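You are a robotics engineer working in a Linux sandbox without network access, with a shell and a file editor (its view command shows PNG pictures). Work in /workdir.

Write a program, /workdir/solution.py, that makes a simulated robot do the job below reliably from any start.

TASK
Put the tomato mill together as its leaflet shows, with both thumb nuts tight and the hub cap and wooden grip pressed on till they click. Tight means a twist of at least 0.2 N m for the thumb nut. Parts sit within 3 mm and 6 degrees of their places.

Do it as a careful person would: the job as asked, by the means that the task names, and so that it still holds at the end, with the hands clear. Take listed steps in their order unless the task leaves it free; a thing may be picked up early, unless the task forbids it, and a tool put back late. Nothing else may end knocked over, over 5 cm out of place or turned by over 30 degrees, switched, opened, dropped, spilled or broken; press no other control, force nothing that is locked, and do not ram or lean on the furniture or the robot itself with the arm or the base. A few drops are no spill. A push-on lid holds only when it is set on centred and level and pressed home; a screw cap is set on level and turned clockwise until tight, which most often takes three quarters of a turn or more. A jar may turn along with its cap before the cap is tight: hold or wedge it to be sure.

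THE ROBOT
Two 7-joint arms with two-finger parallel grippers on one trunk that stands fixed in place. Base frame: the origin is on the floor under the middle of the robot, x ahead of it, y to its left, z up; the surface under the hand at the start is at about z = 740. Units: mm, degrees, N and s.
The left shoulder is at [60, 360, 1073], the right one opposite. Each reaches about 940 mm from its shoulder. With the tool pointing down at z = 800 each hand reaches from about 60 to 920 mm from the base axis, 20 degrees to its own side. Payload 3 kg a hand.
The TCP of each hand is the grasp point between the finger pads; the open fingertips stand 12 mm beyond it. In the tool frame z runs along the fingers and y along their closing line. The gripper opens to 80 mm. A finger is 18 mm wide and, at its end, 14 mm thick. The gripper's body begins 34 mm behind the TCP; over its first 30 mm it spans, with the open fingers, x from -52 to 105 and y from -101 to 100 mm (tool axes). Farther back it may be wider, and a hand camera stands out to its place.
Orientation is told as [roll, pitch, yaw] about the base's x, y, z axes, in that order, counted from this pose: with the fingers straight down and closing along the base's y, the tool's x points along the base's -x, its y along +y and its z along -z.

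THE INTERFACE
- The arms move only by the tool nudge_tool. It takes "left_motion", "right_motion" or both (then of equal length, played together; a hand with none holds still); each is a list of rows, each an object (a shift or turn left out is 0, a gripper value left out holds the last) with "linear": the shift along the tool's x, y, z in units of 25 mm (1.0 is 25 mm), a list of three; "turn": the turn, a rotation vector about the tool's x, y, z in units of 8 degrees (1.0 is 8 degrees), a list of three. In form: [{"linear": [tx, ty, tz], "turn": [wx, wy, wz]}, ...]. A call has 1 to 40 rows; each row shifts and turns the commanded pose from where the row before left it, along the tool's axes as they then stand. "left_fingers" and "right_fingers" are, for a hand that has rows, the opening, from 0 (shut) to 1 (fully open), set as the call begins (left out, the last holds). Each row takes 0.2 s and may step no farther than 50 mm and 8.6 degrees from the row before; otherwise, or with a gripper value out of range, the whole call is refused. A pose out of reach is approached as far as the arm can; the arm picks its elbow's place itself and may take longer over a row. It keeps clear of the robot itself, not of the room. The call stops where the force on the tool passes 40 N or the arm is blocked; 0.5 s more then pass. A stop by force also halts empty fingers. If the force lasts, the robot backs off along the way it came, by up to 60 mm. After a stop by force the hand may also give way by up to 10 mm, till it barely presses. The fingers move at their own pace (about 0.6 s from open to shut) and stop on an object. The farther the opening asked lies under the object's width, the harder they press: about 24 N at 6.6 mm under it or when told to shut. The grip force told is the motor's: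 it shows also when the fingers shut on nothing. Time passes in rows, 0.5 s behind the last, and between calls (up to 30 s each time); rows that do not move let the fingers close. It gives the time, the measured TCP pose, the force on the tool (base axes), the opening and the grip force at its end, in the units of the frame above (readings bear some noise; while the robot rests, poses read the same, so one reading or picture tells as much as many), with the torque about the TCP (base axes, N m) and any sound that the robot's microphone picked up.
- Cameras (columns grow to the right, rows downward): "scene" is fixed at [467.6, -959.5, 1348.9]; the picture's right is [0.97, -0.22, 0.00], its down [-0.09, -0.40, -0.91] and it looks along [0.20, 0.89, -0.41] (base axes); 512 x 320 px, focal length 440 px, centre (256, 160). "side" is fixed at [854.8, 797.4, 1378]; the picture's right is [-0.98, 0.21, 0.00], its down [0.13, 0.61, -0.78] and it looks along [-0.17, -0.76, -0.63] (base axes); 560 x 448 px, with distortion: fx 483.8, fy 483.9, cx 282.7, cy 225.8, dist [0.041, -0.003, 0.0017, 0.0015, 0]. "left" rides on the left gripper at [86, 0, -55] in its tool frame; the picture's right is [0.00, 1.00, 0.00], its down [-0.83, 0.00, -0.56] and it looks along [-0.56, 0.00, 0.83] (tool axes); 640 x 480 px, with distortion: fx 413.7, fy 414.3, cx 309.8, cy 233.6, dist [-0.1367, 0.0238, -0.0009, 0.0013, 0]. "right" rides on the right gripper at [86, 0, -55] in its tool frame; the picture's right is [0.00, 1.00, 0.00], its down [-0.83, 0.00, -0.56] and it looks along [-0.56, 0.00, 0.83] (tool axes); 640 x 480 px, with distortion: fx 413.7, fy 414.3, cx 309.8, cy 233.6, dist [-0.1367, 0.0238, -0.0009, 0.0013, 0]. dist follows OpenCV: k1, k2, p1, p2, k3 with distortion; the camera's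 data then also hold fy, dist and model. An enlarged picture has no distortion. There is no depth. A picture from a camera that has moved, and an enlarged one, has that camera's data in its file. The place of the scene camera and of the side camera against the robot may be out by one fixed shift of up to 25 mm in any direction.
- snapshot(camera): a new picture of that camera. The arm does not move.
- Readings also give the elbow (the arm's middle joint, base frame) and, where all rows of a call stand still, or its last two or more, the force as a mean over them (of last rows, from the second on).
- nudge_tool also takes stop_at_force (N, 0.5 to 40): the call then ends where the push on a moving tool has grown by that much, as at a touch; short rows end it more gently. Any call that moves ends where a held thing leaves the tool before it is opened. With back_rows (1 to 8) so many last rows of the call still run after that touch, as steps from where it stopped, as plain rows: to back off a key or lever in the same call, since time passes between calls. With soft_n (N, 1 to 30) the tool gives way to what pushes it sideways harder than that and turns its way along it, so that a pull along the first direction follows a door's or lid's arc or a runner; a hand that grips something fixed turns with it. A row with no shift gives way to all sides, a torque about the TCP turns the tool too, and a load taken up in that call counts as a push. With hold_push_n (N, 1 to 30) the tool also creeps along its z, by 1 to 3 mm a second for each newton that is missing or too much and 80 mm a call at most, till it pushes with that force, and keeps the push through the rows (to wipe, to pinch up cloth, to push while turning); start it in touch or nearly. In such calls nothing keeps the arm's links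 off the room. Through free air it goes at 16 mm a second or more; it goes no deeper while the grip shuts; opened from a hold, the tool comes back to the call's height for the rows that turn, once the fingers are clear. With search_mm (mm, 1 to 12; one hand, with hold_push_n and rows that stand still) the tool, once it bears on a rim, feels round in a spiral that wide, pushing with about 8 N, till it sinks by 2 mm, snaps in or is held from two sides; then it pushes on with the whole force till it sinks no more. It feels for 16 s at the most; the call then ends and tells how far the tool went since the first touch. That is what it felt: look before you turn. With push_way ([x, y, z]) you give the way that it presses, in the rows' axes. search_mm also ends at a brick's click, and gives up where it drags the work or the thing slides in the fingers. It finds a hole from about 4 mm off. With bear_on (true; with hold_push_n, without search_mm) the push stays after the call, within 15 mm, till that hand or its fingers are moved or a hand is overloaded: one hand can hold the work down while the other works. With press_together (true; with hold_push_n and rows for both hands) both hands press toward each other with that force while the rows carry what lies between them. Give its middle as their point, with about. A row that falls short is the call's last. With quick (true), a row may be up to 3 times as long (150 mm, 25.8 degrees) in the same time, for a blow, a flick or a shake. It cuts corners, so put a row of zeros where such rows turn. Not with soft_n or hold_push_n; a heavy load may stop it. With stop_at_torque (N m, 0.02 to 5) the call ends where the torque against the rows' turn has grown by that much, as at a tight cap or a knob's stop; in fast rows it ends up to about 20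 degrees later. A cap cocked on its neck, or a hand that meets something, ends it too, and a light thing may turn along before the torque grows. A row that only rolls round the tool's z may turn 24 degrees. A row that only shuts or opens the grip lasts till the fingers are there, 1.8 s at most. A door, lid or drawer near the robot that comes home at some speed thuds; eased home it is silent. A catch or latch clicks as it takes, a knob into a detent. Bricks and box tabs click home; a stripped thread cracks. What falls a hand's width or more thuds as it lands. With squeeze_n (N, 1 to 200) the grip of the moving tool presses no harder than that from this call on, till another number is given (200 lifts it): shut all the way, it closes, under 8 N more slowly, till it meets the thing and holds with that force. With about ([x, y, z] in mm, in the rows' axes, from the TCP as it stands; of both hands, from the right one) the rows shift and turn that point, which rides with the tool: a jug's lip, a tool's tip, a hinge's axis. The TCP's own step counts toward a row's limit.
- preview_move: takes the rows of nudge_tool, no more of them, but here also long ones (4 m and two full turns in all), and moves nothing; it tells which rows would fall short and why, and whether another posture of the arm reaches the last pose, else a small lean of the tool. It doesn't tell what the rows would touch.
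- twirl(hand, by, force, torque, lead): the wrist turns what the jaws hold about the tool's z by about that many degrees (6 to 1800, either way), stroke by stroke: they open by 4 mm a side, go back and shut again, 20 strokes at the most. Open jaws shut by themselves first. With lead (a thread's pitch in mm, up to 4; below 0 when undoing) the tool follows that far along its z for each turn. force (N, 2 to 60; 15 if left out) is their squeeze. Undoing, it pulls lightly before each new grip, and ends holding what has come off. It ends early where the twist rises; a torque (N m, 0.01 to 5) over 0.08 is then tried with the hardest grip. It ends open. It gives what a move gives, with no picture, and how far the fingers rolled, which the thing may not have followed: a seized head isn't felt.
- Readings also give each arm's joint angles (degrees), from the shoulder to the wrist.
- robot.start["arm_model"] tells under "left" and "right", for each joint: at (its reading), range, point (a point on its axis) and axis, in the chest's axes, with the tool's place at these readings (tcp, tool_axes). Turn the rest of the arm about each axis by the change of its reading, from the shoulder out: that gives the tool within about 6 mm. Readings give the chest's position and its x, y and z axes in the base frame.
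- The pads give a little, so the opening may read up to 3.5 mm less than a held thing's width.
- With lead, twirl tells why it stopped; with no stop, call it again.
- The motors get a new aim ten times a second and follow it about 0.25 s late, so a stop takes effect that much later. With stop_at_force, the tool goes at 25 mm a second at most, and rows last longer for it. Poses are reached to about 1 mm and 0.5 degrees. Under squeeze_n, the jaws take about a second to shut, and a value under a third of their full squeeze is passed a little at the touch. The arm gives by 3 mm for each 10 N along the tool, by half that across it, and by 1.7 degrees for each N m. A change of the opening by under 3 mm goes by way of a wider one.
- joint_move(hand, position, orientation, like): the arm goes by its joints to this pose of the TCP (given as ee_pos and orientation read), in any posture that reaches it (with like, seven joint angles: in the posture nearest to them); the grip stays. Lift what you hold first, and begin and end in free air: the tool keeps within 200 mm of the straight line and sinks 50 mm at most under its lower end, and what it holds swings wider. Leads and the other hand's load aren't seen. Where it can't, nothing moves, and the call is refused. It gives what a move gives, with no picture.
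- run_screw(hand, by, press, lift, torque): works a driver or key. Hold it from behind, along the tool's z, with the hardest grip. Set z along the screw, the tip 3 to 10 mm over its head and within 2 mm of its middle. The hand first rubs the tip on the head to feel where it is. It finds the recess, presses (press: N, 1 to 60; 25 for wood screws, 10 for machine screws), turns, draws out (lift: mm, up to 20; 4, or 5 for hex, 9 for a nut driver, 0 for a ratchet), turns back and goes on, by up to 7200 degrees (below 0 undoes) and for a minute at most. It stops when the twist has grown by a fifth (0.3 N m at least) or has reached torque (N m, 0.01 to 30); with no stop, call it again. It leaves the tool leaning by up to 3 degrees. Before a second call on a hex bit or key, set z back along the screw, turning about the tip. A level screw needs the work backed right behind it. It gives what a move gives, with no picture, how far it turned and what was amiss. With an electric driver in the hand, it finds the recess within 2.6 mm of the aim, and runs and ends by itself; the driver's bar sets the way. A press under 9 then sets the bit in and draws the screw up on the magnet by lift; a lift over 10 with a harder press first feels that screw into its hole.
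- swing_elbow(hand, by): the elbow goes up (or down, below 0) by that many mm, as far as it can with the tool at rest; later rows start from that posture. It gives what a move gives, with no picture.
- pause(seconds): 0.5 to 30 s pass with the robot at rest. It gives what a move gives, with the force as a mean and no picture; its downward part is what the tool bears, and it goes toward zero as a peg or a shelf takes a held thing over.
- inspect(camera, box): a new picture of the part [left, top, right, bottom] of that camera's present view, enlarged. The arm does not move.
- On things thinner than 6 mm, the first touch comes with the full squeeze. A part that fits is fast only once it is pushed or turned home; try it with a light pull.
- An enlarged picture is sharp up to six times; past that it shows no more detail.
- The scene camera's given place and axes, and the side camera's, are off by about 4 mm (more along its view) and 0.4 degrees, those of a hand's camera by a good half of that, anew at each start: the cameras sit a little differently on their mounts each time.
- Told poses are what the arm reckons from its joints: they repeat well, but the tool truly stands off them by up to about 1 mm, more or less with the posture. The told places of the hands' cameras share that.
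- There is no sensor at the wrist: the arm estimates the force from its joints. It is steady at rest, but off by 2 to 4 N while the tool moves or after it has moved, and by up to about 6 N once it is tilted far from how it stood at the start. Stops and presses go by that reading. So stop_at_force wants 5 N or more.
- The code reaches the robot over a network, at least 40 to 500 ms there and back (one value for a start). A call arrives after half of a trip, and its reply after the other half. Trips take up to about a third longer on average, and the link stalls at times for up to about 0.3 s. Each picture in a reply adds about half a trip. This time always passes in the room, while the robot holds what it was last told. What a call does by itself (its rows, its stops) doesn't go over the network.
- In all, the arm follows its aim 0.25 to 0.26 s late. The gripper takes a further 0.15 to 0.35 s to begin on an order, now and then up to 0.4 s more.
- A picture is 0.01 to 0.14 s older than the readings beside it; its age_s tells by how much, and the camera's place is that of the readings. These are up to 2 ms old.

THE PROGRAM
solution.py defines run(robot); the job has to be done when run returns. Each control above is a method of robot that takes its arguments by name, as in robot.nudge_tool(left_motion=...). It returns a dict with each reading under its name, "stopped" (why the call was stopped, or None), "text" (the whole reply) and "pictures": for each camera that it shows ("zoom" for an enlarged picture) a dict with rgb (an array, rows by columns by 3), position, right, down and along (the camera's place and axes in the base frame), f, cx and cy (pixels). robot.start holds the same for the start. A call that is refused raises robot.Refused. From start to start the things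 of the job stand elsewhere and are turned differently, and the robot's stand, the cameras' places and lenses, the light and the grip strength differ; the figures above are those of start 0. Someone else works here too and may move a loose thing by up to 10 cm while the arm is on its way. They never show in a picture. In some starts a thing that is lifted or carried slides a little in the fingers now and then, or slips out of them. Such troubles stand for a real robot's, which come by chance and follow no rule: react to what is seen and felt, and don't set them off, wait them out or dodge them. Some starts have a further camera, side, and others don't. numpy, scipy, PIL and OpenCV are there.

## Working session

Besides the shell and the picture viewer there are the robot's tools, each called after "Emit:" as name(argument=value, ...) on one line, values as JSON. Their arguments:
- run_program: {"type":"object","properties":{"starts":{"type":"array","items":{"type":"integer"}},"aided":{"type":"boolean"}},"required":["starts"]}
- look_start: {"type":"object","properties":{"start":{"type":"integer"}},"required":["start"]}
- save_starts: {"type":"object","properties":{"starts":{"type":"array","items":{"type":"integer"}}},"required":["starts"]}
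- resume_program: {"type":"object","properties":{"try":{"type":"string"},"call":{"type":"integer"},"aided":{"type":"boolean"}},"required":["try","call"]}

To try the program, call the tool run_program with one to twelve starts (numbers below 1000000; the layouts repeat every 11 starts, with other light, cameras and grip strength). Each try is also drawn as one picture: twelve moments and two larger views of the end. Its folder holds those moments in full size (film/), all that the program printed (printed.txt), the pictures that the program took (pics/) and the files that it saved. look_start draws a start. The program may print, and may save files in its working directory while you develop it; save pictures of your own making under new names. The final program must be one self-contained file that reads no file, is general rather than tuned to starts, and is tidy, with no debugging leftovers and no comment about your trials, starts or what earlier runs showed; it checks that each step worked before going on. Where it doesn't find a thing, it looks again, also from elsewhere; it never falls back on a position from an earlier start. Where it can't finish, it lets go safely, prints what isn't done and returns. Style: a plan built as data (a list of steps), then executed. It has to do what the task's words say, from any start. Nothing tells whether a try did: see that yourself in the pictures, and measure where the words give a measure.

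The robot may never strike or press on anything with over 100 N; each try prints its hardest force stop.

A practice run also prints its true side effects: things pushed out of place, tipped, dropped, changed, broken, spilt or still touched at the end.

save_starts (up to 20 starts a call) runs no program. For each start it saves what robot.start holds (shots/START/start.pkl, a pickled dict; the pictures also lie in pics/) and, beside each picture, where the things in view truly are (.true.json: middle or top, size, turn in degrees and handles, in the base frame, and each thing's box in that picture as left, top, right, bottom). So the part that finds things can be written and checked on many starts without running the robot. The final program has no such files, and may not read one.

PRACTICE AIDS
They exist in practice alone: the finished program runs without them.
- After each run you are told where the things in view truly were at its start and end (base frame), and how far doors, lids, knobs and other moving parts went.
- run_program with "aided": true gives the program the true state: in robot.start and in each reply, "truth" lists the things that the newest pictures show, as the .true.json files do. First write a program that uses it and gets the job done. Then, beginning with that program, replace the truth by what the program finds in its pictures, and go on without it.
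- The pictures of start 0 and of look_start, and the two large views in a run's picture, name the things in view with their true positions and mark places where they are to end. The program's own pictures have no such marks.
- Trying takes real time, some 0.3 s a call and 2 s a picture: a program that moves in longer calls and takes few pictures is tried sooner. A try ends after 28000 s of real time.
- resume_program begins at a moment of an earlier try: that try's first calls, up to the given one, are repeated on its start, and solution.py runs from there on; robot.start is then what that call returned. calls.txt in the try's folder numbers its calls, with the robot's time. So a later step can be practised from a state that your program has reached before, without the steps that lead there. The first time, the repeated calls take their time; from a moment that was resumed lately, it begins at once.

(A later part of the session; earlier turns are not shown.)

```bash
cd /workdir; cat src/e_hands.py src/f_parts.py
```

```text
# ---------------------------------------------------------------- the hands


class Trouble(Exception):
    """Something didn't go as meant; the step may be tried again after a new look round."""


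DOWN = pose(turn=(0, 180, 0))


def tool_pose(at, yaw, lean=(0, 0, 0)):
    """The fingers straight down at this yaw, then leant over by a level rotation vector."""
    return pose(at, lean) @ pose(turn=(0, 0, yaw)) @ DOWN


def lean_of(T):
    return unit(np.cross(T[:3, 2], Z)) * (180 - tilt_of(T))


def yaw_of(T):
    return heading((pose(turn=-lean_of(T)) @ T @ DOWN)[:3, 0])


def raised(T, height):
    return nudged(T, (0, 0, height))


class Hand:
    """One arm with its gripper and camera. aim is the pose that it was last told to take."""

    def __init__(self, robot, name, readings):
        self.robot, self.name, self.readings = robot, name, readings
        model = robot.start["arm_model"][name]
        self.shoulder = robot.start["chest position"] + np.array(model["point"][1]) @ robot.start["chest axes"]
        self.side = np.sign(self.shoulder[1])
        self.rolls = np.sort(-np.sign(np.dot(model["axis"][6], model["tool_axes"][2])) * np.array(model["range"][6]))
        self.home = tool_pose(self.shoulder + (400, -20 * self.side, 30), 0)
        self.aim, self.mount, self.grey = self.tool, CAMERA, None
        self.held, self.grasp, self.heard = None, None, ""
        self.wide = View(robot.start["pictures"][name], name, self.tool, self.width)

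    @property
    def tool(self):
        T = pose(self.readings[self.name + "_ee_pos"])
        T[:3, :3] = Rotation.from_euler("xyz", self.readings[self.name + "_orientation"], degrees=True).as_matrix()
        return T @ DOWN

    @property
    def width(self):
        return self.readings[self.name + "_width"]

    def bodies(self):
        return [(PALM, self.tool)] + finger_bodies(self.tool, self.width)

    def call(self, control, **arguments):
        reply = getattr(self.robot, control)(**arguments)
        self.readings.update({key: value for key, value in reply.items() if key.startswith(("left_", "right_"))})
        self.heard += str(reply.get("heard") or "")
        return reply

    def yaw(self, T):
        """The yaw of a pose, counted the way that the wrist can turn to it."""
        straight = heading(T[:3, 3] - self.shoulder) + self.rolls.mean()
        return straight + wrap(yaw_of(T) - straight)

    def strain(self, T):
        """How awkward a pose is for the arm; infinite where it is out of reach."""
        wrist = T[:3, 3] - 210 * T[:3, 2] - self.shoulder
        stretch = np.linalg.norm(wrist - 88 * unit(wrist - (wrist @ T[:3, 2]) * T[:3, 2]))
        roll = self.yaw(T) - heading(T[:3, 3] - self.shoulder)
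        spare = min(roll - self.rolls[0], self.rolls[1] - roll)
        apart = flat(T[:3, 3] - 200 * T[:3, 2] - self.home[:3, 3] * (1, -1, 1))      # from the other hand at rest
        if not 280 < stretch < 715 or spare < 10 or apart < 245:
            return np.inf
        return 2 * max(stretch - 695, 0) + 0.7 * max(35 - spare, 0)

    def line(self, start, goal, pace, swing=8):
        """Poses after start up to goal, at most pace mm and swing degrees apart."""
        a, b = (np.r_[T[:3, 3], lean_of(T), self.yaw(T)] for T in (start, goal))
        change = b - a
        count = max(np.linalg.norm(change[:3]) / pace, (np.linalg.norm(change[3:6]) + abs(change[6])) / swing, 1)
        count = int(np.ceil(count - 1e-6))
        return [tool_pose(p[:3], p[6], p[3:6]) for p in a + np.outer(np.arange(1, count + 1) / count, change)]

    def path(self, corners, pace, swing=8):
        return [T for a, b in zip([self.aim] + corners, corners) for T in self.line(a, b, pace, swing)]

    def rows(self, poses):
        steps = [inverse(a) @ b for a, b in zip([self.aim] + poses, poses)]
        return {self.name + "_motion": [{"linear": (s[:3, 3] / 25).tolist(), "turn": (turn_of(s) / 8).tolist()}
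                                        for s in steps]}

    def can_follow(self, corners):
        """Ask the robot whether the arm gets through these poses."""
        return "fall short" not in self.call("preview_move", **self.rows(self.path(corners, 400, 60)))["text"]

    def follow(self, poses, **options):
        """Go through the poses; tells why the arm stopped, if it did."""
        while poses:
            piece, poses = poses[:40], poses[40:]
            stopped = self.call("nudge_tool", **self.rows(piece), **options)["stopped"]
            emptied = "left the tool" in (stopped or "")
            if self.held and (emptied or self.width < 0.5 * self.held.width):
                part, self.held, self.aim = self.held, None, self.tool
                part.pose = None
                raise Trouble(f"the {part.kind} slipped out of the fingers")
            if emptied:     # late news of a slip that is already known
                self.aim = self.tool
                poses = piece[np.argmin([np.linalg.norm(T - self.aim) for T in piece]):] + poses
            elif stopped:
                way = unit(piece[-1][:3, 3] - self.aim[:3, 3])
                straight = "stop_at_force" in options
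                self.aim = nudged(self.aim, way * (way @ (self.tool - self.aim)[:3, 3])) if straight else self.tool
                return stopped
            else:
                self.aim = piece[-1]
        return None

    def move(self, corners, pace=45, **options):
        """Move through free air, and take what the arm ends off its aim into the reckoning."""
        stopped = self.follow(self.path(corners, pace), **options)
        shift, turn = (self.tool - self.aim)[:3, 3], turn_of(self.tool @ inverse(self.aim))
        self.aim = nudged(self.aim, shift - 0.6 * np.clip(shift, -0.8, 0.8), turn - 0.6 * np.clip(turn, -0.4, 0.4))
        if stopped or np.linalg.norm(shift) > 12:
            raise Trouble(f"the {self.name} hand didn't get where it was sent ({stopped or 'out of reach'})")

    def feel(self, goal, force=6, pace=2):
        """Move straight to the goal, gently; tells whether a touch ended the move."""
        return bool(self.follow(self.path([goal], pace), stop_at_force=force))

    def rub(self, middle, radius, twist):
        """Go once round a small level circle, twisting to and fro."""
        self.follow([nudged(middle, radius * towards(angle), Z * twist * np.sin(np.radians(2 * angle)))
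                     for angle in range(0, 360, 24)] + [middle] * 2)

    def fingers(self, opening):
        """Open to so many mm, or shut with 0."""
        self.follow([self.aim] * (3 if opening == 0 else 2), **{self.name + "_fingers": min(opening / 80, 1.0)})

    def look(self, points=None):
        """A picture of all that the camera sees, or an enlarged one of these points."""
        if points is None:
            picture = self.call("snapshot", camera=self.name)["pictures"][self.name]
        else:
            spots = np.clip(self.wide.project(apply(self.wide.tool @ inverse(self.tool), points)), 0, self.wide.size)
            half = np.array([4, 3]) * np.clip((np.ptp(spots, axis=0) / (8, 6)).max() + 7, 14, 80)
            middle = np.clip((spots.min(0) + spots.max(0)) / 2, half, self.wide.size - half)
            frame = [int(round(v)) for v in (*(middle - half), *(middle + half))]
            picture = self.call("inspect", camera=self.name, box=frame)["pictures"]["zoom"]
        return View(picture, self.name, self.tool, self.width, self.mount, self.grey)


# ---------------------------------------------------------------- the parts and how they are held

Grasp = namedtuple("Grasp", "pose cost fits")       # the tool's pose in the part's frame; fits: good for fitting it
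# period: the turn about its axis that brings a part back to the same look (0: round); flips: both ends are
# alike; rests: the directions in its own frame that may point up when it lies on the table, the right one first.
Kind = namedtuple("Kind", "period flips rests width grasps")
PITCHES = (0, 13, 26, 38, 45, 64, 77, 90, 103, 116, 154, 167)


def pinches(heights, back, spins=range(0, 360, 15), pitches=PITCHES):
    """Grasps across a part's axis, from above or pitched about the line that the fingers close on."""
    return [Grasp(pose((0, 0, height), (0, 0, spin)) @ pose(turn=(0, sign * pitch, 0)) @ DOWN @ pose((0, 0, -behind)),
                  8 * rank + 6 * (behind > back), pitch == 0)
            for rank, height in enumerate(heights) for spin in spins for pitch in pitches
            for sign in ((1, -1) if pitch else (1,)) for behind in ((back, 8) if pitch else (back,))]


def bar_pinches(offsets, height, back):
    """Grasps across a bar, at its middle or, when that can't be got at, farther along."""
    return [Grasp(pose((sign * offset, 0, height), (0, sign * pitch, 0)) @ DOWN @ pose((0, 0, -back), (0, 0, flip)),
                  1.3 * offset + pitch, offset == pitch == 0)
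            for offset in offsets for sign in (1, -1) for pitch in PITCHES[:5] for flip in (0, 180)]


def rim_pinches(radius, height, lean, spins):
    """Grasps of a wall from above."""
    return [Grasp(pose(turn=(0, 0, spin)) @ pose((0, radius, height), (-lean, 0, 0)) @ DOWN @ pose(turn=(0, 0, flip)),
                  0, True) for spin in spins for flip in (0, 180)]


KINDS = {
    "stand": Kind(180, False, [Z], 4, []),
    "bridge": Kind(180, True, [Z], 28, bar_pinches((0, 12, 25, 45, 70), 8, 6)),
    "bowl": Kind(180, False, [Z], 4, rim_pinches(59.7, 46, 24, (-15, 0, 15, 165, 180, 195))),
    "cup": Kind(0, False, [Z], 3, rim_pinches(39.5, 50, 0, range(0, 360, 15))),
    "spindle": Kind(120, False, [Z], 14, pinches([71, 58], 3)),
    "sieve": Kind(0, False, [Z], 11, pinches([17], 3, pitches=PITCHES[:5])),
    "crank": Kind(360, False, [Z], 24.5, pinches([9.5], 6, (-30, -15, 0, 15, 30, 150, 165, 180, 195, 210), PITCHES[:3])),
    "grip": Kind(0, False, [Z, X, -Z], 24, pinches([26, 12], 6)),
    "nut": Kind(0, False, [Z, X, -Z], 26.5, pinches([9], 6)),
    "sleeve": Kind(0, True, [Z, X], 18.5, pinches([16], 6)),
    "cap": Kind(0, False, [Z, X, -Z], 20, pinches([8.5], 6)),
    "spring": Kind(0, True, [Z, X], 20, pinches([35], 5)),
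}
SPARE = 14      # how much wider than a part the fingers open


class Part:
    """A part of the mill. Its pose is None while it isn't known."""

    def __init__(self, kind):
        self.kind, self.shape = kind, SHAPES[kind]
        self.period, self.flips, self.rests, self.width, self.grasps = KINDS[kind]
        self.pose, self.fitted, self.clicked = None, False, False
        self.decoys = []        # places where it was looked for in vain

    def points(self, T=None):
        return apply(self.pose if T is None else T, self.shape.cloud)

    def middle(self):
        return apply(self.pose, self.shape.middle)

    def lose(self, T):
        """Note that the part isn't in the pose T, where it was thought to be."""
        self.pose = None
        self.decoys.append(apply(T, self.shape.middle))

    def resting(self, turned, floor=TABLE):
        """The pose raised or lowered till the part just touches the floor."""
        return raised(turned, floor - self.shape.bottom(turned))

    def rest_poses(self, floor=TABLE):
        """Each way that the part may lie, with the turn after which it looks the same."""
        poses = [pose(turn=unit(np.cross(up, Z) + 1e-6 * Y) * np.degrees(np.arccos(up[2]))) for up in self.rests]
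        return [(self.resting(T, floor), self.period if abs(T[2, 2]) > 0.999 else 180 if self.flips else 360) for T in poses]

    def turned_over(self, T):
        return T @ pose(2 * self.shape.middle * Z, (0, 180, 0))

    def upright(self):
        return abs(self.pose[2, 2]) > 0.95 if self.flips else self.pose[2, 2] > 0.95

    def alike(self, T):
        """The poses in which the part looks as it does in T."""
        turns = [T @ pose(turn=(0, 0, angle)) for angle in range(0, 360, self.period or 15)]
        return turns + [self.turned_over(U) for U in turns if self.flips]


@functools.cache
def finger_points(opening):
    return np.vstack([apply(T, shape.cloud) for shape, T in finger_bodies(np.eye(4), opening)])


def hand_points(opening):
    return np.vstack([finger_points(round(opening)), PALM.cloud])


class Relief:
    """How high the things on the table stand, cell by cell."""
    CELL, LOW, SHAPE = 2, np.array([380, -560]), (340, 560)

    def __init__(self, points):
        self.heights = {0: np.full(self.SHAPE, TABLE, np.float32)}
        np.maximum.at(self.heights[0], self.cells(points), points[:, 2].astype(np.float32))

    @classmethod
    def cells(cls, points):
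        cells = np.clip(((points[..., :2] - cls.LOW) / cls.CELL).astype(int), 0, np.subtract(cls.SHAPE, 1))
        return cells[..., 0], cells[..., 1]

    @classmethod
    def inland(cls, points):
        """How far each cell lies inside the hull of the points."""
        outline = cv2.convexHull(np.stack(cls.cells(points)[::-1], 1).astype(np.int32))
        return cls.CELL * cv2.distanceTransform(cv2.fillConvexPoly(np.zeros(cls.SHAPE, np.uint8), outline, 1), cv2.DIST_L2, 3)

    def widened(self, berth):
        """The heights with each thing grown by berth mm to all sides."""
        if berth not in self.heights:
            x, y = np.indices((berth // self.CELL * 2 + 1,) * 2) - berth // self.CELL
            disc = np.hypot(x, y) < berth / self.CELL + 0.5
            self.heights[berth] = cv2.dilate(self.heights[0], disc.astype(np.uint8))
        return self.heights[berth]

    def gap(self, points, berth):
        """The least height of the points over anything within berth mm of them."""
        return float((points[:, 2] - self.widened(berth)[self.cells(points)]).min())

    def crowding(self, tool, opening):
        """How tight it is for the open hand to come down to this pose; infinite where it doesn't fit."""
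        fingers, palm = apply(tool, finger_points(round(opening))), apply(tool, PALM.cloud)
        for cost, berth in ((0, 14), (6, 8), (20, 4), (45, 2)):
            if self.gap(fingers, berth) > 0.8 and self.gap(palm, berth + 4) > 3.5:
                return cost
        return np.inf
```

```bash
cd /workdir; cat src/d_search.py src/g_bench.py
```

```text
# ---------------------------------------------------------------- searching the table


class Sweep:
    """The edges and tones of several views, laid out on level planes over a patch of the table."""

    def __init__(self, views, low, high, cell):
        self.views, self.cell, self.low = views, cell, np.array(low, float)
        self.knots = np.ceil((np.array(high) - low) / (8 * cell)).astype(int)
        self.shape = tuple(8 * self.knots)
        self.cache = {}

    def places(self, cells=None):
        """Where these cells lie, or all of them."""
        cells = np.moveaxis(np.indices(self.shape), 0, -1) if cells is None else np.asarray(cells)
        return self.low + (cells + 0.5) * self.cell

    def warps(self, z):
        """For each view, the pixels of the plane's cells and whether it shows them."""
        if ("warps", z) not in self.cache:
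            knots = self.places(8 * np.moveaxis(np.indices(self.knots), 0, -1) + 3.5)
            points = np.dstack([knots, np.full(self.knots, TABLE + z)])
            warps = []
            for view in self.views:
                spots = cv2.resize(view.project(points).astype(np.float32), self.shape[::-1])
                shown = cv2.remap(view.free, spots, None, cv2.INTER_NEAREST)
                shown[:4], shown[-4:], shown[:, :4], shown[:, -4:] = 0, 0, 0, 0
                warps.append((view, spots, cv2.erode(shown, None).astype(np.float32)))
            self.cache["warps", z] = [w for w in warps if w[2].any()]
        return self.cache["warps", z]

    def layer(self, what, z):
        """A tone's match, or a part of the edges' structure tensor, averaged over the views."""
        z = 3 * round(z / 3)
        if (what, z) not in self.cache:
            names = (what,) if what in TONES and what != "wire" else ("straight", "slant", "wire")
            totals, count = np.zeros((len(names), *self.shape), np.float32), 1e-3
            for view, spots, shown in self.warps(z):
                colours = view.sample(spots)
                if len(names) == 1:
                    totals += shown * view.tone(colours, what)
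                else:
                    gx, gy = (cv2.Sobel(np.log(colours + 25), -1, i, 1 - i, scale=1 / 8) for i in (0, 1))
                    xx, xy, yy = dots(gx, gx), dots(gx, gy), dots(gy, gy)
                    grey = np.exp(-(np.log((colours[..., 0] + 6) / (colours[..., 2] + 6) * view.grey[2] / view.grey[0]) / 0.25) ** 2)
                    totals += np.array([xx - yy, 2 * xy, (xx + yy) * grey]) * (shown / (xx + yy + 0.003))
                count = count + shown
            self.cache.update({(name, z): total / count for name, total in zip(names, totals)})
        return self.cache[what, z]

    def add(self, score, what, point, factor):
        """Add to each cell's score what the layer shows at this offset from it."""
        (i, j), (n, m) = np.round(point[:2] / self.cell).astype(int), self.shape
        part = self.layer(what, point[2])[max(i, 0):max(n + min(i, 0), 0), max(j, 0):max(m + min(j, 0), 0)]
        score[max(-i, 0):max(-i, 0) + len(part), max(-j, 0):max(-j, 0) + part.shape[1]] += part * float(factor)

    def cover(self, points):
        """The cells within the points' hull, seen from above."""
        cells = np.round((points[:, :2] - self.low) / self.cell - 0.5).astype(np.int32)
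        return cv2.fillConvexPoly(np.zeros(self.shape, np.uint8), cv2.convexHull(cells[:, ::-1].copy()), 1) > 0

    def guesses(self, shape, rest, period, doubt, count):
        """The likeliest poses of a shape that lies as in rest, turned by up to period; doubt lowers a cell's score."""
        rest = nudged(rest, -apply(rest, shape.middle) * (1, 1, 0))
        eye = apply(inverse(rest), (0.1, 0.2, 1e4))
        points, ways = shape.outline(eye)
        keep = ~shape.hides(points, eye) & (np.abs(ways @ rest[2, :3]) < 0.8) & (points @ rest[2, :3] < 60)
        keep = np.flatnonzero(keep)[::keep.sum() // 60 + 1]
        points, ways = apply(rest, points[keep]), np.angle((ways[keep] @ rest[:3, :3].T) @ (1, 1j, 0))
        skin = np.flatnonzero(shape.skin @ rest[2, :3] < 60)
        skin = skin[::len(skin) // 25 + 1]
        best, angles = np.full(self.shape, -1, np.float32), np.zeros(self.shape)
        step = np.degrees(2 * self.cell / np.linalg.norm(points[:, :2], axis=1).max())
        for angle in np.linspace(0, period, int(period / step) + 1, endpoint=False):
            T = pose((0, 0, -TABLE), (0, 0, angle))
            score = np.zeros(self.shape, np.float32)
            for point, twice in zip(apply(T, points), 2 * (ways + np.radians(angle))):
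                self.add(score, "straight", point, -np.cos(twice) / len(points))
                self.add(score, "slant", point, -np.sin(twice) / len(points))
            for point, tone in zip(apply(T @ rest, shape.skin[skin]), shape.tones[skin]):
                self.add(score, tone, point, 0.5 / len(skin))
            angles[score > best] = angle
            best = np.maximum(best, score)
        best -= doubt
        tops = np.argwhere((best == ndimage.maximum_filter(best, int(14 / self.cell))) & (best > 0.25))
        tops = tops[np.argsort(-best[tuple(tops.T)])[:count]]
        return [(float(best[i, j]), pose((*self.places((i, j)), 0), (0, 0, angles[i, j])) @ rest) for i, j in tops]


def table_grey(view):
    """The table's colour in a view of it."""
    points = np.array([(x, y, TABLE) for x in range(560, 900, 12) for y in range(-300, 420, 12)])
    spots = view.project(points)
    return np.median(view.sample(spots[view.within(spots)]), 0)


# ---------------------------------------------------------------- what is known of the table

AREA = (480, -400), (990, 520)      # the part of the table that the hands may get to
NOTHING = np.zeros((0, 3))
Sighting = namedtuple("Sighting", "merit score fit")


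def patches_within(mask, region, least):
    """The connected patches of the mask that have at least so many cells within the region."""
    patches, count = ndimage.label(mask)
    return mask & (np.bincount(patches[region], minlength=count + 1)[patches] >= least)


class Bench:
    """The parts, the bare table top and whatever else lies on it."""

    def __init__(self):
        self.parts = [Part(kind) for kind in KINDS for _ in range(2 if kind in ("nut", "sleeve") else 1)]
        self.stand = self.parts[0]
        self.stand.fitted = True
        self.mill = pose(turn=(0, 0, -90))      # the stand's last known pose, its x to the robot's right
        self.slide = np.zeros(3)                # how far it is still to be slid
        self.clutter, self.table, self.inland, self.mapped = NOTHING, None, None, False

    def known(self, but=()):
        return [part for part in self.parts if part.pose is not None and part not in but
                and not (part.fitted and self.stand.pose is None)]

    def loose(self, but=()):
        return [part for part in self.known(but) if not part.fitted]

    def missing(self):
        return [part for part in self.parts if part.pose is None]

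    def fitted(self, kind):
        return next(part for part in self.parts if part.fitted and part.kind == kind)

    def bodies(self, but=()):
        return [(part.shape, part.pose) for part in self.known(but)]

    def mill_bodies(self):
        return self.bodies(self.loose())

    def mill_points(self):
        return np.vstack([NOTHING] + [part.points() for part in self.known(self.loose())])

    def relief(self, but=(), extra=NOTHING):
        return Relief(np.vstack([self.clutter, extra] + [part.points() for part in self.known(but)]))

    def foreseen(self, part):
        """The bulk of the mill as it will stand when this part's turn comes."""
        T = nudged(self.mill, self.slide)
        bowl = [] if part.kind in ("cup", "bowl") else [apply(raised(T, 78), SHAPES["bowl"].cloud)]
        return np.vstack([self.stand.points(T)] + bowl)

    def put(self, part, T):
        """Note a part's pose; what is fitted to the stand goes along with it."""
        if part is self.stand:
            yaw = heading(self.mill[:3, 0])
            T = pose((*T[:2, 3], TABLE), (0, 0, yaw + wrap(heading(T[:3, 0]) - yaw, 180)))
            for other in self.parts[1:]:
                if other.fitted:
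                    other.pose = T @ inverse(self.mill) @ other.pose
            self.mill = T
        part.pose = T

    def refit(self, part, views, T=None):
        """Fit a part that lies still, or the mill as a whole, near a pose."""
        T = part.pose if T is None else T
        level = abs(T[2, 2]) > 0.999
        spread = (3, 3, 0.4, *[0.05 if level else 1.5] * 2, 5 if part.period or not level else 0)
        riders = [other for other in self.parts if part.fitted and other.fitted and other is not part]
        bodies = [(part.shape, T)] + [(other.shape, T @ inverse(self.mill) @ other.pose) for other in riders]
        result = fit(bodies, views, spread, self.bodies([part] + riders))
        return result._replace(pose=slid_to(T, result.pose)) if level else result

    def recheck(self, views):
        """See whether things are still where they were; returns those that are gone."""
        gone = []
        for part in self.loose() + [self.stand] * (self.stand.pose is not None):
            if any(view.within(view.project(part.middle()), 25) for view in views):
                result = self.refit(part, views)
                if result.shown > 0.45 and result.quality < 0.3:
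                    gone.append(part)
                elif result.shown > 0.3 and result.good and flat((result.pose - part.pose)[:3, 3]) > 3:
                    self.put(part, result.pose)
        for part in gone:
            part.pose = None
        return gone

    def sightings(self, part, sweeps, rests):
        """Fits of the part, lying in one of these rests, wherever the views suggest it: the likeliest first."""
        large = part.shape.radius > 70
        sweep = sweeps[large]
        cells = Relief.cells(sweep.places())
        doubt = 0.2 * (Relief(self.clutter).widened(10)[cells] > TABLE)
        if self.table is not None:
            doubt[self.table[cells] < 16] = 2
        for other in self.known():
            doubt[sweep.cover(other.points())] = 2
        found = []
        for rest, period in rests:
            for score, T in sweep.guesses(part.shape, rest, period, doubt, 3 if large else 6):
                result = self.refit(part, sweep.views, T)
                vain = sum(flat(place - apply(T, part.shape.middle)) < 15 for place in part.decoys)
                if result.shown > 0.2:
                    found.append(Sighting(0.6 * result.quality + 0.6 * score - 0.3 * vain, score, result))
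        return sorted(found, key=lambda sighting: -sighting.merit)

    def turned_best(self, part, views, T):
        """The best fit at any turn about the vertical; only its faint ears tell how a bowl is turned."""
        angles = range(0, 180, 7) if part.kind == "bowl" else [0]
        return max((self.refit(part, views, nudged(T, turn=angle * Z)) for angle in angles), key=lambda result: result.quality)

    def search(self, sweeps):
        """Note the missing parts that plainly stand upright on the table."""
        for part in self.missing():
            for _, score, result in self.sightings(part, sweeps, part.rest_poses()[:1]):
                if part.pose is None and result.quality > 0.42 and result.shown > 0.3 and score > 0.5:
                    self.put(part, self.turned_best(part, sweeps[0].views, result.pose).pose)

    def read_table(self, views):
        """Map the bare table top, and take what is neither table nor part for something to keep off."""
        sweep = Sweep(views, *AREA, 3)
        plain, odd = np.zeros((2, *sweep.shape))
        for view, spots, shown in sweep.warps(9):
            unexplained = np.ones(view.free.shape, np.uint8)
            for part in self.known():
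                outline = view.project(part.points(), keep=True)
                cv2.fillConvexPoly(unexplained, cv2.convexHull(np.round(outline).astype(np.int32)), 0)
            shown = shown * cv2.remap(cv2.erode(unexplained, None, iterations=5), spots, None, cv2.INTER_NEAREST)
            colours = view.sample(spots)
            level = np.log((colours.mean(-1) + 6) / (view.grey.mean() + 6))
            rough = cv2.morphologyEx(level, cv2.MORPH_GRADIENT, np.ones((3, 3), np.uint8))
            bare = (view.tone(colours, "steel") > 0.4) & (level > -0.7) & (level < 0.45) & (rough < 0.25)
            plain, odd = plain + shown * bare, odd + shown * ~bare
        places = sweep.places()
        points = np.vstack([part.points() for part in self.known()])[:, :2]
        among = Relief.inland(points)[Relief.cells(places)] > 0
        table = patches_within(ndimage.binary_opening(plain > odd, iterations=2), among, 30)
        around = np.array(list(itertools.product(*zip(points.min(0) - (70, 160), points.max(0) + (25, 10)))))
        self.table, self.mapped = Relief.inland(places[table]), not self.missing()
        self.inland = np.minimum(self.table, Relief.inland(around))
        things = ndimage.binary_opening((odd >= plain) & (odd > 0), np.ones((3, 3)))
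        things = ndimage.binary_closing(patches_within(things, self.inland[Relief.cells(places)] > 25, 100), iterations=3)
        heights = np.where(ndimage.binary_erosion(things, iterations=3), 27, 12)       # a rim may be mere shadow
        self.clutter = np.c_[places[things], TABLE + heights[things]]
```

```bash
cd /workdir; cat src/h_planning.py
```

```text
# ---------------------------------------------------------------- choosing ways, grasps and places

HIGH = TABLE + 215      # an empty hand travels at least this high
# others are the loose parts in the way; room is the space that a plan needs, as points.
Hold = namedtuple("Hold", "cost hand grasp start tool others")
Spot = namedtuple("Spot", "cost tool settled others room")
NOWHERE = Spot(np.inf, None, None, set(), NOTHING)


def route(hand, goal, relief):
    """Poses that lead to a point over the goal: high for an empty hand, as low as is clear for a loaded one."""
    body = hand_points(hand.width)[::2]
    if hand.held:
        body = np.vstack([body, hand.held.points(hand.grasp)])
    pace, berth, margin, floor = (25, 14, 14, TABLE) if hand.held else (42, 24, 25, HIGH)
    straight = [hand.aim] + hand.line(hand.aim, goal, 5, 2)
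    aside = np.cross(unit((goal - hand.aim)[:3, 3] * (1, 1, 0)), Z)
    best = np.inf, None
    for detour in (0, 50, -50, 100, -100) if hand.held else (0,):
        via = [nudged(straight[len(straight) // 2], detour * aside)] if detour else []
        ends = [raised(T, TABLE - T[2, 3]) for T in [hand.aim] + via + [goal]]
        poses = ends[:1] + sum((hand.line(a, b, pace) for a, b in zip(ends, ends[1:])), [])
        heights = np.array([max(TABLE + margin - relief.gap(apply(T, body), berth), floor) for T in poses])
        heights[-1] = max(heights[-1], goal[2, 3])
        heights = ndimage.maximum_filter1d(heights, 3)
        heights = np.minimum(np.maximum.accumulate(heights), np.maximum.accumulate(heights[::-1])[::-1])
        if not hand.held:
            heights = np.maximum(heights, np.linspace(hand.aim[2, 3], goal[2, 3], len(poses)))
        poses = [raised(T, height - TABLE) for T, height in zip(poses, heights)]
        cost = (heights - TABLE).sum() + 2 * abs(detour) + 1e4 * sum(np.isinf(hand.strain(T)) for T in poses[1:-1])
        best = min(best, (cost, poses), key=lambda pair: pair[0])
    return best[1]


def backed(tool):
    """The pose from which the fingers slide onto a part."""
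    return tool @ pose((0, 0, -18))


def awkwardness(hand, tool, width, relief):
    """How hard it is for the hand to take hold, or let go, in this pose; infinite where it can't."""
    lean = 180 - tilt_of(tool)
    cost = 0.4 * lean + hand.strain(tool) if lean < 72 else np.inf
    for T in (tool, backed(tool))[:1 + (lean > 10)]:
        if cost < np.inf:
            cost += relief.crowding(T, width + SPARE) / (1 + (lean > 10))
    return cost


def toll(parts):
    """The cost of moving these parts out of the way."""
    return sum(100 + 2 * part.shape.radius for part in parts)


class Room:
    """What stands round a part, now or later on.

    With clearing, loose parts count as things that may be moved first.
    """

    def __init__(self, bench, part, clearing=False, later=False):
        extra = bench.foreseen(part) if later else NOTHING
        self.part, self.relief = part, bench.relief([part], extra)
        self.loose = {other: Relief(other.points()) for other in bench.loose([part]) if clearing}
        self.fixed = bench.relief([part, *self.loose], extra) if clearing else self.relief

    def hindrance(self, hand, tool):
        """How hard it is to take hold in this pose, and the loose parts that have to go first."""
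        cost = awkwardness(hand, tool, self.part.width, self.relief)
        if cost < np.inf or not self.loose:
            return cost, set()
        cost = awkwardness(hand, tool, self.part.width, self.fixed) + 20
        return cost, {other for other, relief in self.loose.items()
                      if cost < np.inf and flat(other.middle() - tool[:3, 3]) < 170 + other.shape.radius
                      and awkwardness(hand, tool, self.part.width, relief) == np.inf}

    def holds(self, hand, T, fitting=False):
        """The ways for the hand to pick the part up from the pose T, the easiest first."""
        part, found = self.part, []
        for U in [T] + [part.turned_over(T)] * part.flips:
            for grasp in part.grasps:
                tool = U @ grasp.pose
                if tool[2, 2] < -0.69 and abs(tool[2, 1]) < 0.14 + abs(grasp.pose[2, 1]) and (grasp.fits or not fitting):
                    cost, others = self.hindrance(hand, tool)
                    if cost < np.inf:
                        cost += grasp.cost + 0.03 * abs(hand.yaw(tool) - hand.yaw(hand.aim))
                        found.append(Hold(cost, hand, grasp.pose, U, tool, others))
        return sorted(found, key=lambda hold: hold.cost + toll(hold.others))


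def tipped(up, towards_up, most):
    """The rotation that turns the direction up onto towards_up, by at most so many degrees."""
    angle = np.degrees(np.arccos(np.clip(up @ towards_up, -1, 1)))
    return pose(turn=unit(np.cross(up, towards_up) + 1e-7 * Y) * min(angle, most))


def set_downs(part, grasp, rank):
    """Tool poses over the origin that stand a part, held so, on the table in its rest of that rank.

    Each comes with the pose that the part then settles in. It may be let go leaning a little.
    """
    up = grasp[:3, :3] @ part.rests[rank]
    if part.period == 0 and abs(part.rests[rank][2]) < 0.5:
        up = unit(-Z + grasp[2, 2] * grasp[:3, 2] + 1e-6 * X)
    elif part.flips:
        up = up * -np.sign(up[2])
    for lean in (0, 6, 11, 16):
        tool = tipped(apply(tipped(up, -Z, lean), up), Z, 180)
        tool = raised(tool, TABLE - part.shape.bottom(tool @ grasp))
        if apply(tool, hand_points(part.width + SPARE))[:, 2].min() > TABLE + 1 and tool[2, 2] < -0.35:
            settled = tipped(tool[:3, :3] @ up, Z, 180)
            return [(tool, part.resting(nudged(tool @ grasp, turn=turn_of(settled))))]
    return []


class Places:
    """The spots of the table where a part may be left: for the left hand, or if need be anywhere."""

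    def __init__(self, bench, room, left, reserved, anywhere):
        self.room, self.part, self.left, self.inland, self.anywhere = room, room.part, left, bench.inland, anywhere
        self.later, tall = Room(bench, self.part, bool(room.loose), later=True), self.part.shape.high[2]
        heights = room.fixed.widened(4) - TABLE
        taken = Relief(reserved[reserved[:, 2] < TABLE + tall + 12] * (1, 1, 0) + (TABLE + 1) * Z).widened(10) - TABLE
        far = [Relief.CELL * cv2.distanceTransform((np.maximum(heights, taken) < level).astype(np.uint8), cv2.DIST_L2, 3)
               for level in (0.5, 45)]
        self.space = np.minimum(far[0] * (0.65 if tall > 45 else 1), far[1] * 0.6)
        spots = Relief.LOW + Relief.CELL * (np.argwhere((self.inland > 25)[::5, ::5]) * 5 + 0.5)
        reach = np.linalg.norm(spots - left.shoulder[:2], axis=1)
        self.spots = spots[(reach < 785) | anywhere]
        self.remote = toll([self.part]) * (reach[(reach < 785) | anywhere] >= 785)

    def options(self, hold, rank):
        """Set-downs on which the part finds room, the likeliest first: cost, tool and part poses, parts in the way."""
        options, loose = [], list(self.room.loose)
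        for tool, settled in set_downs(self.part, inverse(hold.grasp), rank):
            for angle in range(0, 360, 20):
                turn = pose(turn=(0, 0, angle + yaw_of(hold.tool) - yaw_of(tool)))
                footprint = self.part.points(turn @ settled)[::len(self.part.shape.cloud) // 80 + 1, :2]
                cells = Relief.cells(self.spots[:, None] + footprint)
                space, inland = self.space[cells].min(1), self.inland[cells].min(1)
                met = np.array([self.room.loose[other].widened(14)[cells].max(1) > TABLE for other in loose], bool)
                met = met.reshape(len(loose), len(self.spots))
                costs = (0.12 * np.linalg.norm(self.spots - hold.tool[:2, 3], axis=1) + 0.15 * abs(wrap(angle))
                         + 2.5 * np.maximum(32 - space, 0) + 0.8 * np.maximum(60 - inland, 0) + self.remote)
                options += [(costs[i], pose((*self.spots[i], 0)) @ turn, tool, settled,
                             hold.others | {other for other, hit in zip(loose, met[:, i]) if hit})
                            for i in np.flatnonzero((space > 4) & (inland > 18))]
        return sorted(options, key=lambda option: option[0] + toll(option[-1]))

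    def best(self, hold, rank):
        """The best spot for the part, held so, to lie in its rest of that rank."""
        hand, best, tried = hold.hand, NOWHERE, 0
        for cost, move, tool, settled, others in self.options(hold, rank):
            if cost + toll(others) >= best.cost or tried > 60:
                break
            tool, settled = move @ tool, move @ settled
            more, crowd = self.room.hindrance(hand, tool)
            cost, others = cost + more + 0.1 * abs(hand.yaw(tool) - hand.yaw(hold.tool)), others | crowd
            if cost + toll(others) < best.cost:
                tried += 1
                again = self.later.holds(self.left, settled, fitting=rank == 0)[:1]
                if again or self.anywhere and flat(settled[:3, 3] - self.left.shoulder) > 780:
                    others = others.union(*[next_hold.others for next_hold in again])
                    cost += toll(others) + (again[0].cost if again else 30)
                    hands = [apply(T, hand_points(self.part.width + SPARE))
                             for U in [hold.tool, tool] + [next_hold.tool for next_hold in again] for T in (U, backed(U))]
                    spot = Spot(cost, tool, settled, others, np.vstack(hands + [self.part.points(settled)]))
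                    best = min(best, spot, key=lambda spot: spot.cost)
        return best


def lookouts(hand, other, targets, bodies, relief, beside):
    """Poses from which the hand's camera sees the targets, the best first.

    Each target is a set of points with the bodies, besides the given ones, that may hide them.
    With beside, the view is a low one, across the other hand's line of sight.
    """
    focus = np.mean([points.mean(0) for points, _ in targets], 0)
    straight, across = heading(focus - hand.shoulder), heading(focus - apply(other.tool, CAMERA[:3, 3]))
    crowd = cKDTree(apply(other.tool, hand_points(other.width)))
    asides, dips = (range(-12, 70, 12), (16, 27, 38)) if beside else (range(-100, 101, 20), (42, 56))
    options = []
    for aside, dip, distance in itertools.product(asides, dips, (270, 350)):
        level = towards(straight + aside)
        eye = focus - distance * (level * np.cos(np.radians(dip)) - Z * np.sin(np.radians(dip)))
        tool = tool_pose((0, 0, 0), straight + aside, np.cross(level, Z) * (56 - dip))
        tool = nudged(tool, eye - apply(tool, CAMERA[:3, 3]))
        body = apply(tool, hand_points(80)[::3])
        if hand.strain(tool) < 15 and relief.gap(body, 24) > 20 and crowd.query(body, distance_upper_bound=60)[0].min() > 55:
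            shown = min(in_sight(points, eye, bodies + more).mean() for points, more in targets)
            angle = abs(np.sin(np.radians(straight + aside - across))) if beside else 1 - abs(aside) / 1000
            options.append(((0.05 + shown) * angle / np.sqrt(distance), tool))
    return [tool for _, tool in sorted(options, key=lambda option: -option[0])]
```

```bash
cd /workdir; sed -n 1,340p src/i_job.py
```

```text
# ---------------------------------------------------------------- the job

# A part goes on its guide, at a place in the guide's frame. It first meets the mill entry mm above that
# place and is let go drop mm above it. A long part halts on its way down, to be seen on both posts.
# Where a part catches, it is rubbed round and twisted by so many degrees.
Fitting = namedtuple("Fitting", "action kind guide at entry drop halt twist", defaults=(0, 0, 0))
# A part that can turn is set straight by pinching it where it belongs: at this place in the stand's
# frame, along a line at this angle to the posts' line, where it is so wide.
Pinch = namedtuple("Pinch", "action kind at line width")
Slide = namedtuple("Slide", "action kind")
PLAN = [
    Slide("draw_near", "stand"),
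    Fitting("set_in", "cup", "stand", (0, 0, 18), entry=4),
    Fitting("set_in", "bowl", "stand", (0, 0, 78), entry=53, halt=43, twist=0.6),
    Fitting("set_in", "sieve", "bowl", (0, 0, 3), entry=20),
    Fitting("set_in", "spindle", "sieve", (0, 0, 3), entry=28),
    Fitting("set_in", "sleeve", "stand", (POST, 0, 128), entry=48),
    Fitting("set_in", "sleeve", "stand", (-POST, 0, 128), entry=48),
    Fitting("set_in", "spring", "spindle", (0, 0, 24), entry=78, drop=9),
    Fitting("set_in", "bridge", "stand", (0, 0, 150), entry=36, halt=18, twist=0.6),
    Fitting("screw_on", "nut", "stand", (POST, 0, 162), entry=14, drop=7),
    Fitting("screw_on", "nut", "stand", (-POST, 0, 162), entry=14, drop=7),
    Pinch("true_up", "spindle", (0, 0, 179), line=120, width=10.2),
    Fitting("set_in", "crank", "spindle", (0, 0, 81.5), entry=21, twist=7),
    Fitting("press_on", "cap", "spindle", (0, 0, 94), entry=8),
    Fitting("press_on", "grip", "crank", (CRANK, 0, 12), entry=16),
    Pinch("true_up", "crank", (CRANK, 0, 207), line=90, width=24.5),
]
TRIES = 8           # for each step
TIGHT = 0.3         # N m, with a margin for the wrist's rough reading
PITCH = 1.25        # of the posts' thread
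# Where the hands look from: over the near half of the table, and then down on its far half.
SURVEYS = [[(side, tool_pose((640, y, 1040), 0, (0, 8, 0))) for side, y in ((0, 300), (0, 130), (1, -20), (1, -190))],
           [(side, tool_pose((x, y, 1030), yaw, (0, -30, 0)))
            for side, x, y, yaw in ((0, 810, 340, -175), (0, 790, 130, -180), (1, 760, 0, 190), (1, 790, -200, 180))]]


def few(points, count=40):
    return points[::len(points) // count + 1]


def best_fit(results):
    return max(results, key=lambda result: result.quality)


class Job:
    def __init__(self, robot):
        readings = dict(robot.start)
        self.hands = self.left, self.right = [Hand(robot, name, readings) for name in ("left", "right")]
        self.bench, self.troubles = Bench(), (Trouble, robot.Refused)

    # ------------------------------------------------------------ moving and looking

    def other(self, hand):
        return self.right if hand is self.left else self.left

    def travel(self, hand, goal, opening=None):
        """Bring the hand over the goal."""
        options = {} if opening is None else {hand.name + "_fingers": min(opening / 80, 1.0)}
        poses = route(hand, goal, self.bench.relief([hand.held]))
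        if options and hand.aim[2, 3] < poses[0][2, 3] - 20:
            hand.move(poses[:1])
        hand.move(poses, 25 if hand.held else 45, **options)

    def park(self, hand):
        if np.linalg.norm((hand.aim - hand.home)[:3, 3]) > 30:
            self.travel(hand, hand.home, 80)

    def take_lookout(self, hand, targets, bodies, beside=False):
        """Bring an empty hand to where it sees the targets; tells whether it could."""
        relief = self.bench.relief([self.other(hand).held], np.vstack([points for points, _ in targets]))
        for tool in lookouts(hand, self.other(hand), targets, bodies, relief, beside)[:6]:
            poses = route(hand, tool, relief)
            if hand.can_follow(poses[:-1:3] + [poses[-1], tool]):
                self.travel(hand, tool, 80)
                hand.move([tool])
                return True
        return False

    def look(self, hand, points=None):
        view = hand.look(points)
        view.blockers = self.other(hand).bodies()
        return view

    def look_round(self, hand):
        gone = self.bench.recheck([self.look(hand)])
        if gone:
            raise Trouble("the " + " and the ".join(part.kind for part in gone) + " can't be seen where last found")

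    def look_close(self, hand, part):
        result = self.bench.refit(part, [self.look(hand, part.points())])
        if not result.good and (result.quality < 0.3 or flat((result.pose - part.pose)[:3, 3]) > 3):
            part.lose(part.pose)
            raise Trouble(f"the {part.kind} can't be seen where last found")
        self.bench.put(part, result.pose)

    def see_held(self, hand, view):
        """Find how the part sits in the fingers; it may have slid down or swung in them."""
        part = hand.held
        sag = 1.5 if part.width < 6 else 0.6
        spread = (1, sag * 0.6, 3, sag, 2.5, 1.5 if part.period else 0)

        def fit_after(slid, swung):
            T = raised(hand.tool @ pose(turn=swung * Y) @ hand.grasp, -slid)
            result = fit([(part.shape, T)], [view], spread, self.bench.bodies([part]), (4, 1.5, 1), hand.tool)
            return result._replace(edges=result.edges - 0.006 * (slid + abs(swung)))

        result = best_fit(fit_after(slid, 0) for slid in (0, 5, 10))
        if result.quality < 0.45:
            result = best_fit([result] + [fit_after(slid, swung) for slid in (0, 5) for swung in (-18, -12, -6, 6, 12, 18)])
        if result.quality > 0.3:
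            hand.grasp = inverse(hand.tool) @ result.pose
        return result.quality > 0.25

    # ------------------------------------------------------------ finding the parts

    def calibrate(self, hand, views):
        hand.grey = np.mean([table_grey(view) for view in views], 0)
        mount, found = find_mount(views)
        hand.mount = mount if found > 0.65 else CAMERA
        for view in views:
            view.grey = hand.grey
            view.mount_at(hand.mount)

    def survey(self, step):
        """Look the table over from above; look closer, and again from elsewhere, while a part is missing."""
        bench, views = self.bench, []
        for stops in SURVEYS:
            for side, goal in stops:
                hand = self.hands[side]
                self.park(self.other(hand))
                self.travel(hand, goal, 80)
                views.append(self.look(hand))
            for hand in self.hands:
                if hand.grey is None:
                    self.calibrate(hand, [view for view in views if view.hand == hand.name])
            bench.recheck(views)
            sweeps = [Sweep(views, *AREA, cell) for cell in (1.5, 3)]
            if bench.table is None:
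                bench.search(sweeps)
            if bench.table is None and len(bench.known()) > 5:
                bench.read_table(views[:4])
            for part in bench.missing():
                self.track_down(part, sweeps, step)
            if not bench.missing():
                break
        if not bench.mapped and len(bench.known()) > 5:
            bench.read_table(views[:4])

    def track_down(self, part, sweeps, step):
        """Take a close look at the places where a missing part may be, its guide among them."""
        bench = self.bench
        sightings = bench.sightings(part, sweeps, part.rest_poses())
        if part is bench.stand and sightings and sightings[0].fit.quality > 0.33:
            bench.put(part, sightings[0].fit.pose)
        looks = [(sighting.merit, functools.partial(self.seek_on_table, part, sighting.fit.pose))
                 for sighting in sightings[:3] if sighting.merit > 0.4]
        if part.kind == step.kind and isinstance(step, Fitting):
            looks.append((0.65, functools.partial(self.seek_on_guide, part, step)))
        for _, seek in sorted(looks, key=lambda look: -look[0]):
            if part.pose is None and bench.stand.pose is not None:
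                seek()

    def seek_on_table(self, part, T):
        points = part.points(T)
        for hand in sorted(self.hands, key=lambda hand: flat(T[:3, 3] - hand.shoulder)):
            self.park(self.other(hand))
            if self.take_lookout(hand, [(few(points), [])], self.bench.bodies()):
                result = self.bench.turned_best(part, [self.look(hand, np.vstack([points - 8, points + 8]))], T)
                return self.bench.put(part, result.pose) if result.good else part.lose(T)

    def seek_on_guide(self, part, step):
        views, _ = self.views_of(step, part, raised(self.seat(step), step.entry / 2), self.face_seat(step, part))
        angles = range(0, part.period, 10) if part.period in (120, 360) else [0]
        result = best_fit(self.fit_on_guide(step, part, views, angle) for angle in angles)
        crown = result.pose[2, 3] + 0.6 * part.shape.high[2]
        top = fit([(part.shape, result.pose)], views, [0.5] * 6, self.bench.mill_bodies(), (1.5, 1),
                  near=lambda points: points[:, 2] > crown)
        if result.good and top.good:
            part.pose = result.pose

    # ------------------------------------------------------------ picking up and putting down

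    def pick(self, part, hold):
        hand, part.pose = hold.hand, hold.start
        self.park(self.other(hand))
        self.travel(hand, raised(backed(hold.tool), 27), part.width + SPARE)
        self.look_round(hand)
        hand.move([raised(backed(part.pose @ hold.grasp), 27)])
        self.look_close(hand, part)
        tool = part.pose @ hold.grasp
        hand.move([raised(backed(tool), 27), raised(backed(tool), 8)], 12)
        hand.feel(backed(tool), 9, 5) or hand.feel(tool, 9, 5)
        if np.linalg.norm((hand.aim - tool)[:3, 3]) > 2.5:
            hand.move([backed(hand.aim)], 10)
            raise Trouble(f"the fingers met something on their way to the {part.kind}")
        hand.fingers(0)
        if abs((closed := hand.width) - part.width) > 3:
            hand.fingers(part.width + SPARE)
            hand.move([backed(hand.aim)], 10)
            part.lose(part.pose)
            raise Trouble(f"the fingers closed to {closed} mm on the {part.kind}")
        hand.held, hand.grasp, part.clicked = part, inverse(hold.grasp), False
        if not self.lift(hand):
            self.let_go(hand)
            raise Trouble(f"the {part.kind} is stuck")
        self.see_held(hand, self.look(hand, part.points(hand.tool @ hand.grasp)))

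    def lift(self, hand):
        """Lift the held part off the table, or ease it off the mill; tells whether it came free."""
        points = hand.held.points(hand.tool @ hand.grasp)
        rise = max(-Relief(self.bench.mill_points()).gap(points, 2), 0) + 14
        top = raised(hand.aim, rise)
        for _ in range(3):
            if not hand.feel(top, 14, 4):
                return True
            hand.rub(raised(hand.aim, 1), 1.2, 1)
        return False

    def let_go(self, hand):
        """Open the fingers and draw them back; the part is taken to stay where it is."""
        part, hand.held = hand.held, None
        part.pose = hand.tool @ hand.grasp
        hand.fingers(part.width + SPARE)
        hand.move([backed(hand.aim), raised(backed(hand.aim), 27)], 10)

    def free_spot(self, hand):
        """A spot for the held part, where it stands the right way up if that can be done."""
        part = hand.held
        places = Places(self.bench, Room(self.bench, part), self.left, NOTHING, True)
        hold = Hold(0, hand, inverse(hand.grasp), None, hand.aim, set())
        for rank in range(len(part.rests)):
            if (spot := places.best(hold, rank)).cost < np.inf:
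                return spot
        raise Trouble(f"there is no free spot for the {part.kind}")

    def set_down(self, hand, spot):
        part = hand.held
        tool = raised(spot.tool, TABLE - part.shape.bottom(spot.tool @ hand.grasp))
        self.travel(hand, raised(tool, 12))
        hand.move([raised(tool, 12)], 20)
        if not hand.feel(raised(tool, -6)):
            raise Trouble(f"the {part.kind} didn't meet the table")
        hand.feel(raised(hand.aim, 0.5), 20)
        self.let_go(hand)
        part.pose = spot.settled

    def gets_there(self, hand, tool):
        easy = hand.strain(tool) == 0 and tilt_of(tool) > 150
        return easy or hand.can_follow([raised(hand.aim, max(HIGH - hand.aim[2, 3], 0)),
                                        raised(backed(tool), HIGH - tool[2, 3]), backed(tool), tool])

    def plan_shift(self, part, reserved, anywhere):
        """A hold by which the part can be taken to a spot, and that spot: as near upright as may be."""
        for rank, clearing in itertools.product(range(len(part.rests)), (False, True)):
            room = Room(self.bench, part, clearing)
            places, plans = Places(self.bench, room, self.left, reserved, anywhere), []
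            holds = sorted((hold for hand in self.hands for hold in room.holds(hand, part.pose)),
                           key=lambda hold: hold.cost + toll(hold.others))
            holds = (hold for hold in holds
                     if set_downs(part, inverse(hold.grasp), rank) and self.gets_there(hold.hand, hold.tool))
            for tried, hold in enumerate(itertools.islice(holds, 8)):
                spot = places.best(hold, rank)
                plans += [(hold, spot)] * int(spot.cost < np.inf)
                if plans and tried >= 2:
                    break
            if plans:
                return min(plans, key=lambda plan: plan[0].cost + plan[1].cost)
        raise Trouble(f"neither hand can get at the {part.kind}")

    def shift(self, part, reserved=NOTHING, depth=0):
        """Take a part to a free spot outside the reserved space, first clearing what is in the way."""
        for _ in range(3):
            hold, spot = self.plan_shift(part, reserved, depth > 0)
            if not spot.others:
                self.pick(part, hold)
                return self.set_down(hold.hand, spot)
            if depth < 3:
                for other in sorted(spot.others, key=lambda other: -other.shape.high[2]):
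                    self.shift(other, np.vstack([reserved, spot.room]), depth + 1)
        raise Trouble(f"the way to the {part.kind} can't be cleared")

    # ------------------------------------------------------------ putting a part on the mill

    def seat(self, step):
        return self.bench.fitted(step.guide).pose @ pose(step.at)

    def plan_fit(self, part, step):
        """The easiest way for the left hand to take the part to its seat: cost, hold and the seat's turn."""
        hand, room, seat = self.left, Room(self.bench, part), self.seat(step)
        best, costs = (np.inf, None, None), {}
        for hold in room.holds(hand, part.pose, fitting=True) if part.upright() else []:
            for angle in range(0, 360, part.period or 15):
                tool = raised(seat @ pose(turn=(0, 0, angle)) @ hold.grasp, step.drop)
                key = tuple(np.round(tool[:3], 1).ravel())
                if key not in costs:
                    costs[key] = (room.hindrance(hand, tool)[0] + hand.strain(raised(tool, step.entry + 14))
                                  + 0.3 * abs(wrap(yaw_of(tool) + 40)))
                cost = (hold.cost + costs[key] + 0.08 * abs(hand.yaw(tool) - hand.yaw(hold.tool))
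                        + 0.02 * flat((hold.tool - seat)[:3, 3]))
                best = min(best, (cost, hold, angle), key=lambda option: option[0])
        return best

    def fetch(self, step):
        """Get a part for this step into the left hand; tells the turn with which it is to sit."""
        for _ in range(5):
            parts = [part for part in self.bench.loose() if part.kind == step.kind]
            if not parts:
                raise Trouble(f"no {step.kind} can be found")
            cost, hold, angle, part = min(((*self.plan_fit(part, step), part) for part in parts), key=lambda plan: plan[0])
            if cost < np.inf:
                self.pick(part, hold)
                return angle
            self.shift(max(parts, key=lambda part: (part.upright(), -flat(part.middle() - self.left.shoulder))))
        raise Trouble(f"the {step.kind} can't be brought to hand")

    def contact(self, step, part):
        """A test for points that lie near the last stretch of the part's way to its seat."""
        tree = cKDTree(np.vstack([part.points(raised(self.seat(step), height))
                                  for height in np.linspace(step.drop, step.entry, 4)]))
        return lambda points: tree.query(points, distance_upper_bound=22)[0] < 22

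    def watch(self, step, part):
        """Send the right hand to where it sees the part and its guide from the side; tells the hands that see them."""
        guide, held = self.bench.fitted(step.guide), (part.shape, self.left.tool @ self.left.grasp)
        spots = guide.points()[self.contact(step, part)(guide.points())]
        targets = [(few(spots[spots[:, 2] > spots[:, 2].max() - 25]), [held]),
                   (few(part.points(held[1])), [(guide.shape, guide.pose)])]
        bodies = self.bench.bodies(self.bench.loose() + [guide]) + self.left.bodies()
        try:
            if self.take_lookout(self.right, targets, bodies, beside=True):
                return self.hands
        except self.troubles:
            self.park(self.right)
        return [self.left]

    def views_of(self, step, part, T, watchers):
        """Close views of the part at about T and of its guide, each shifted so that the guide lies as believed."""
```

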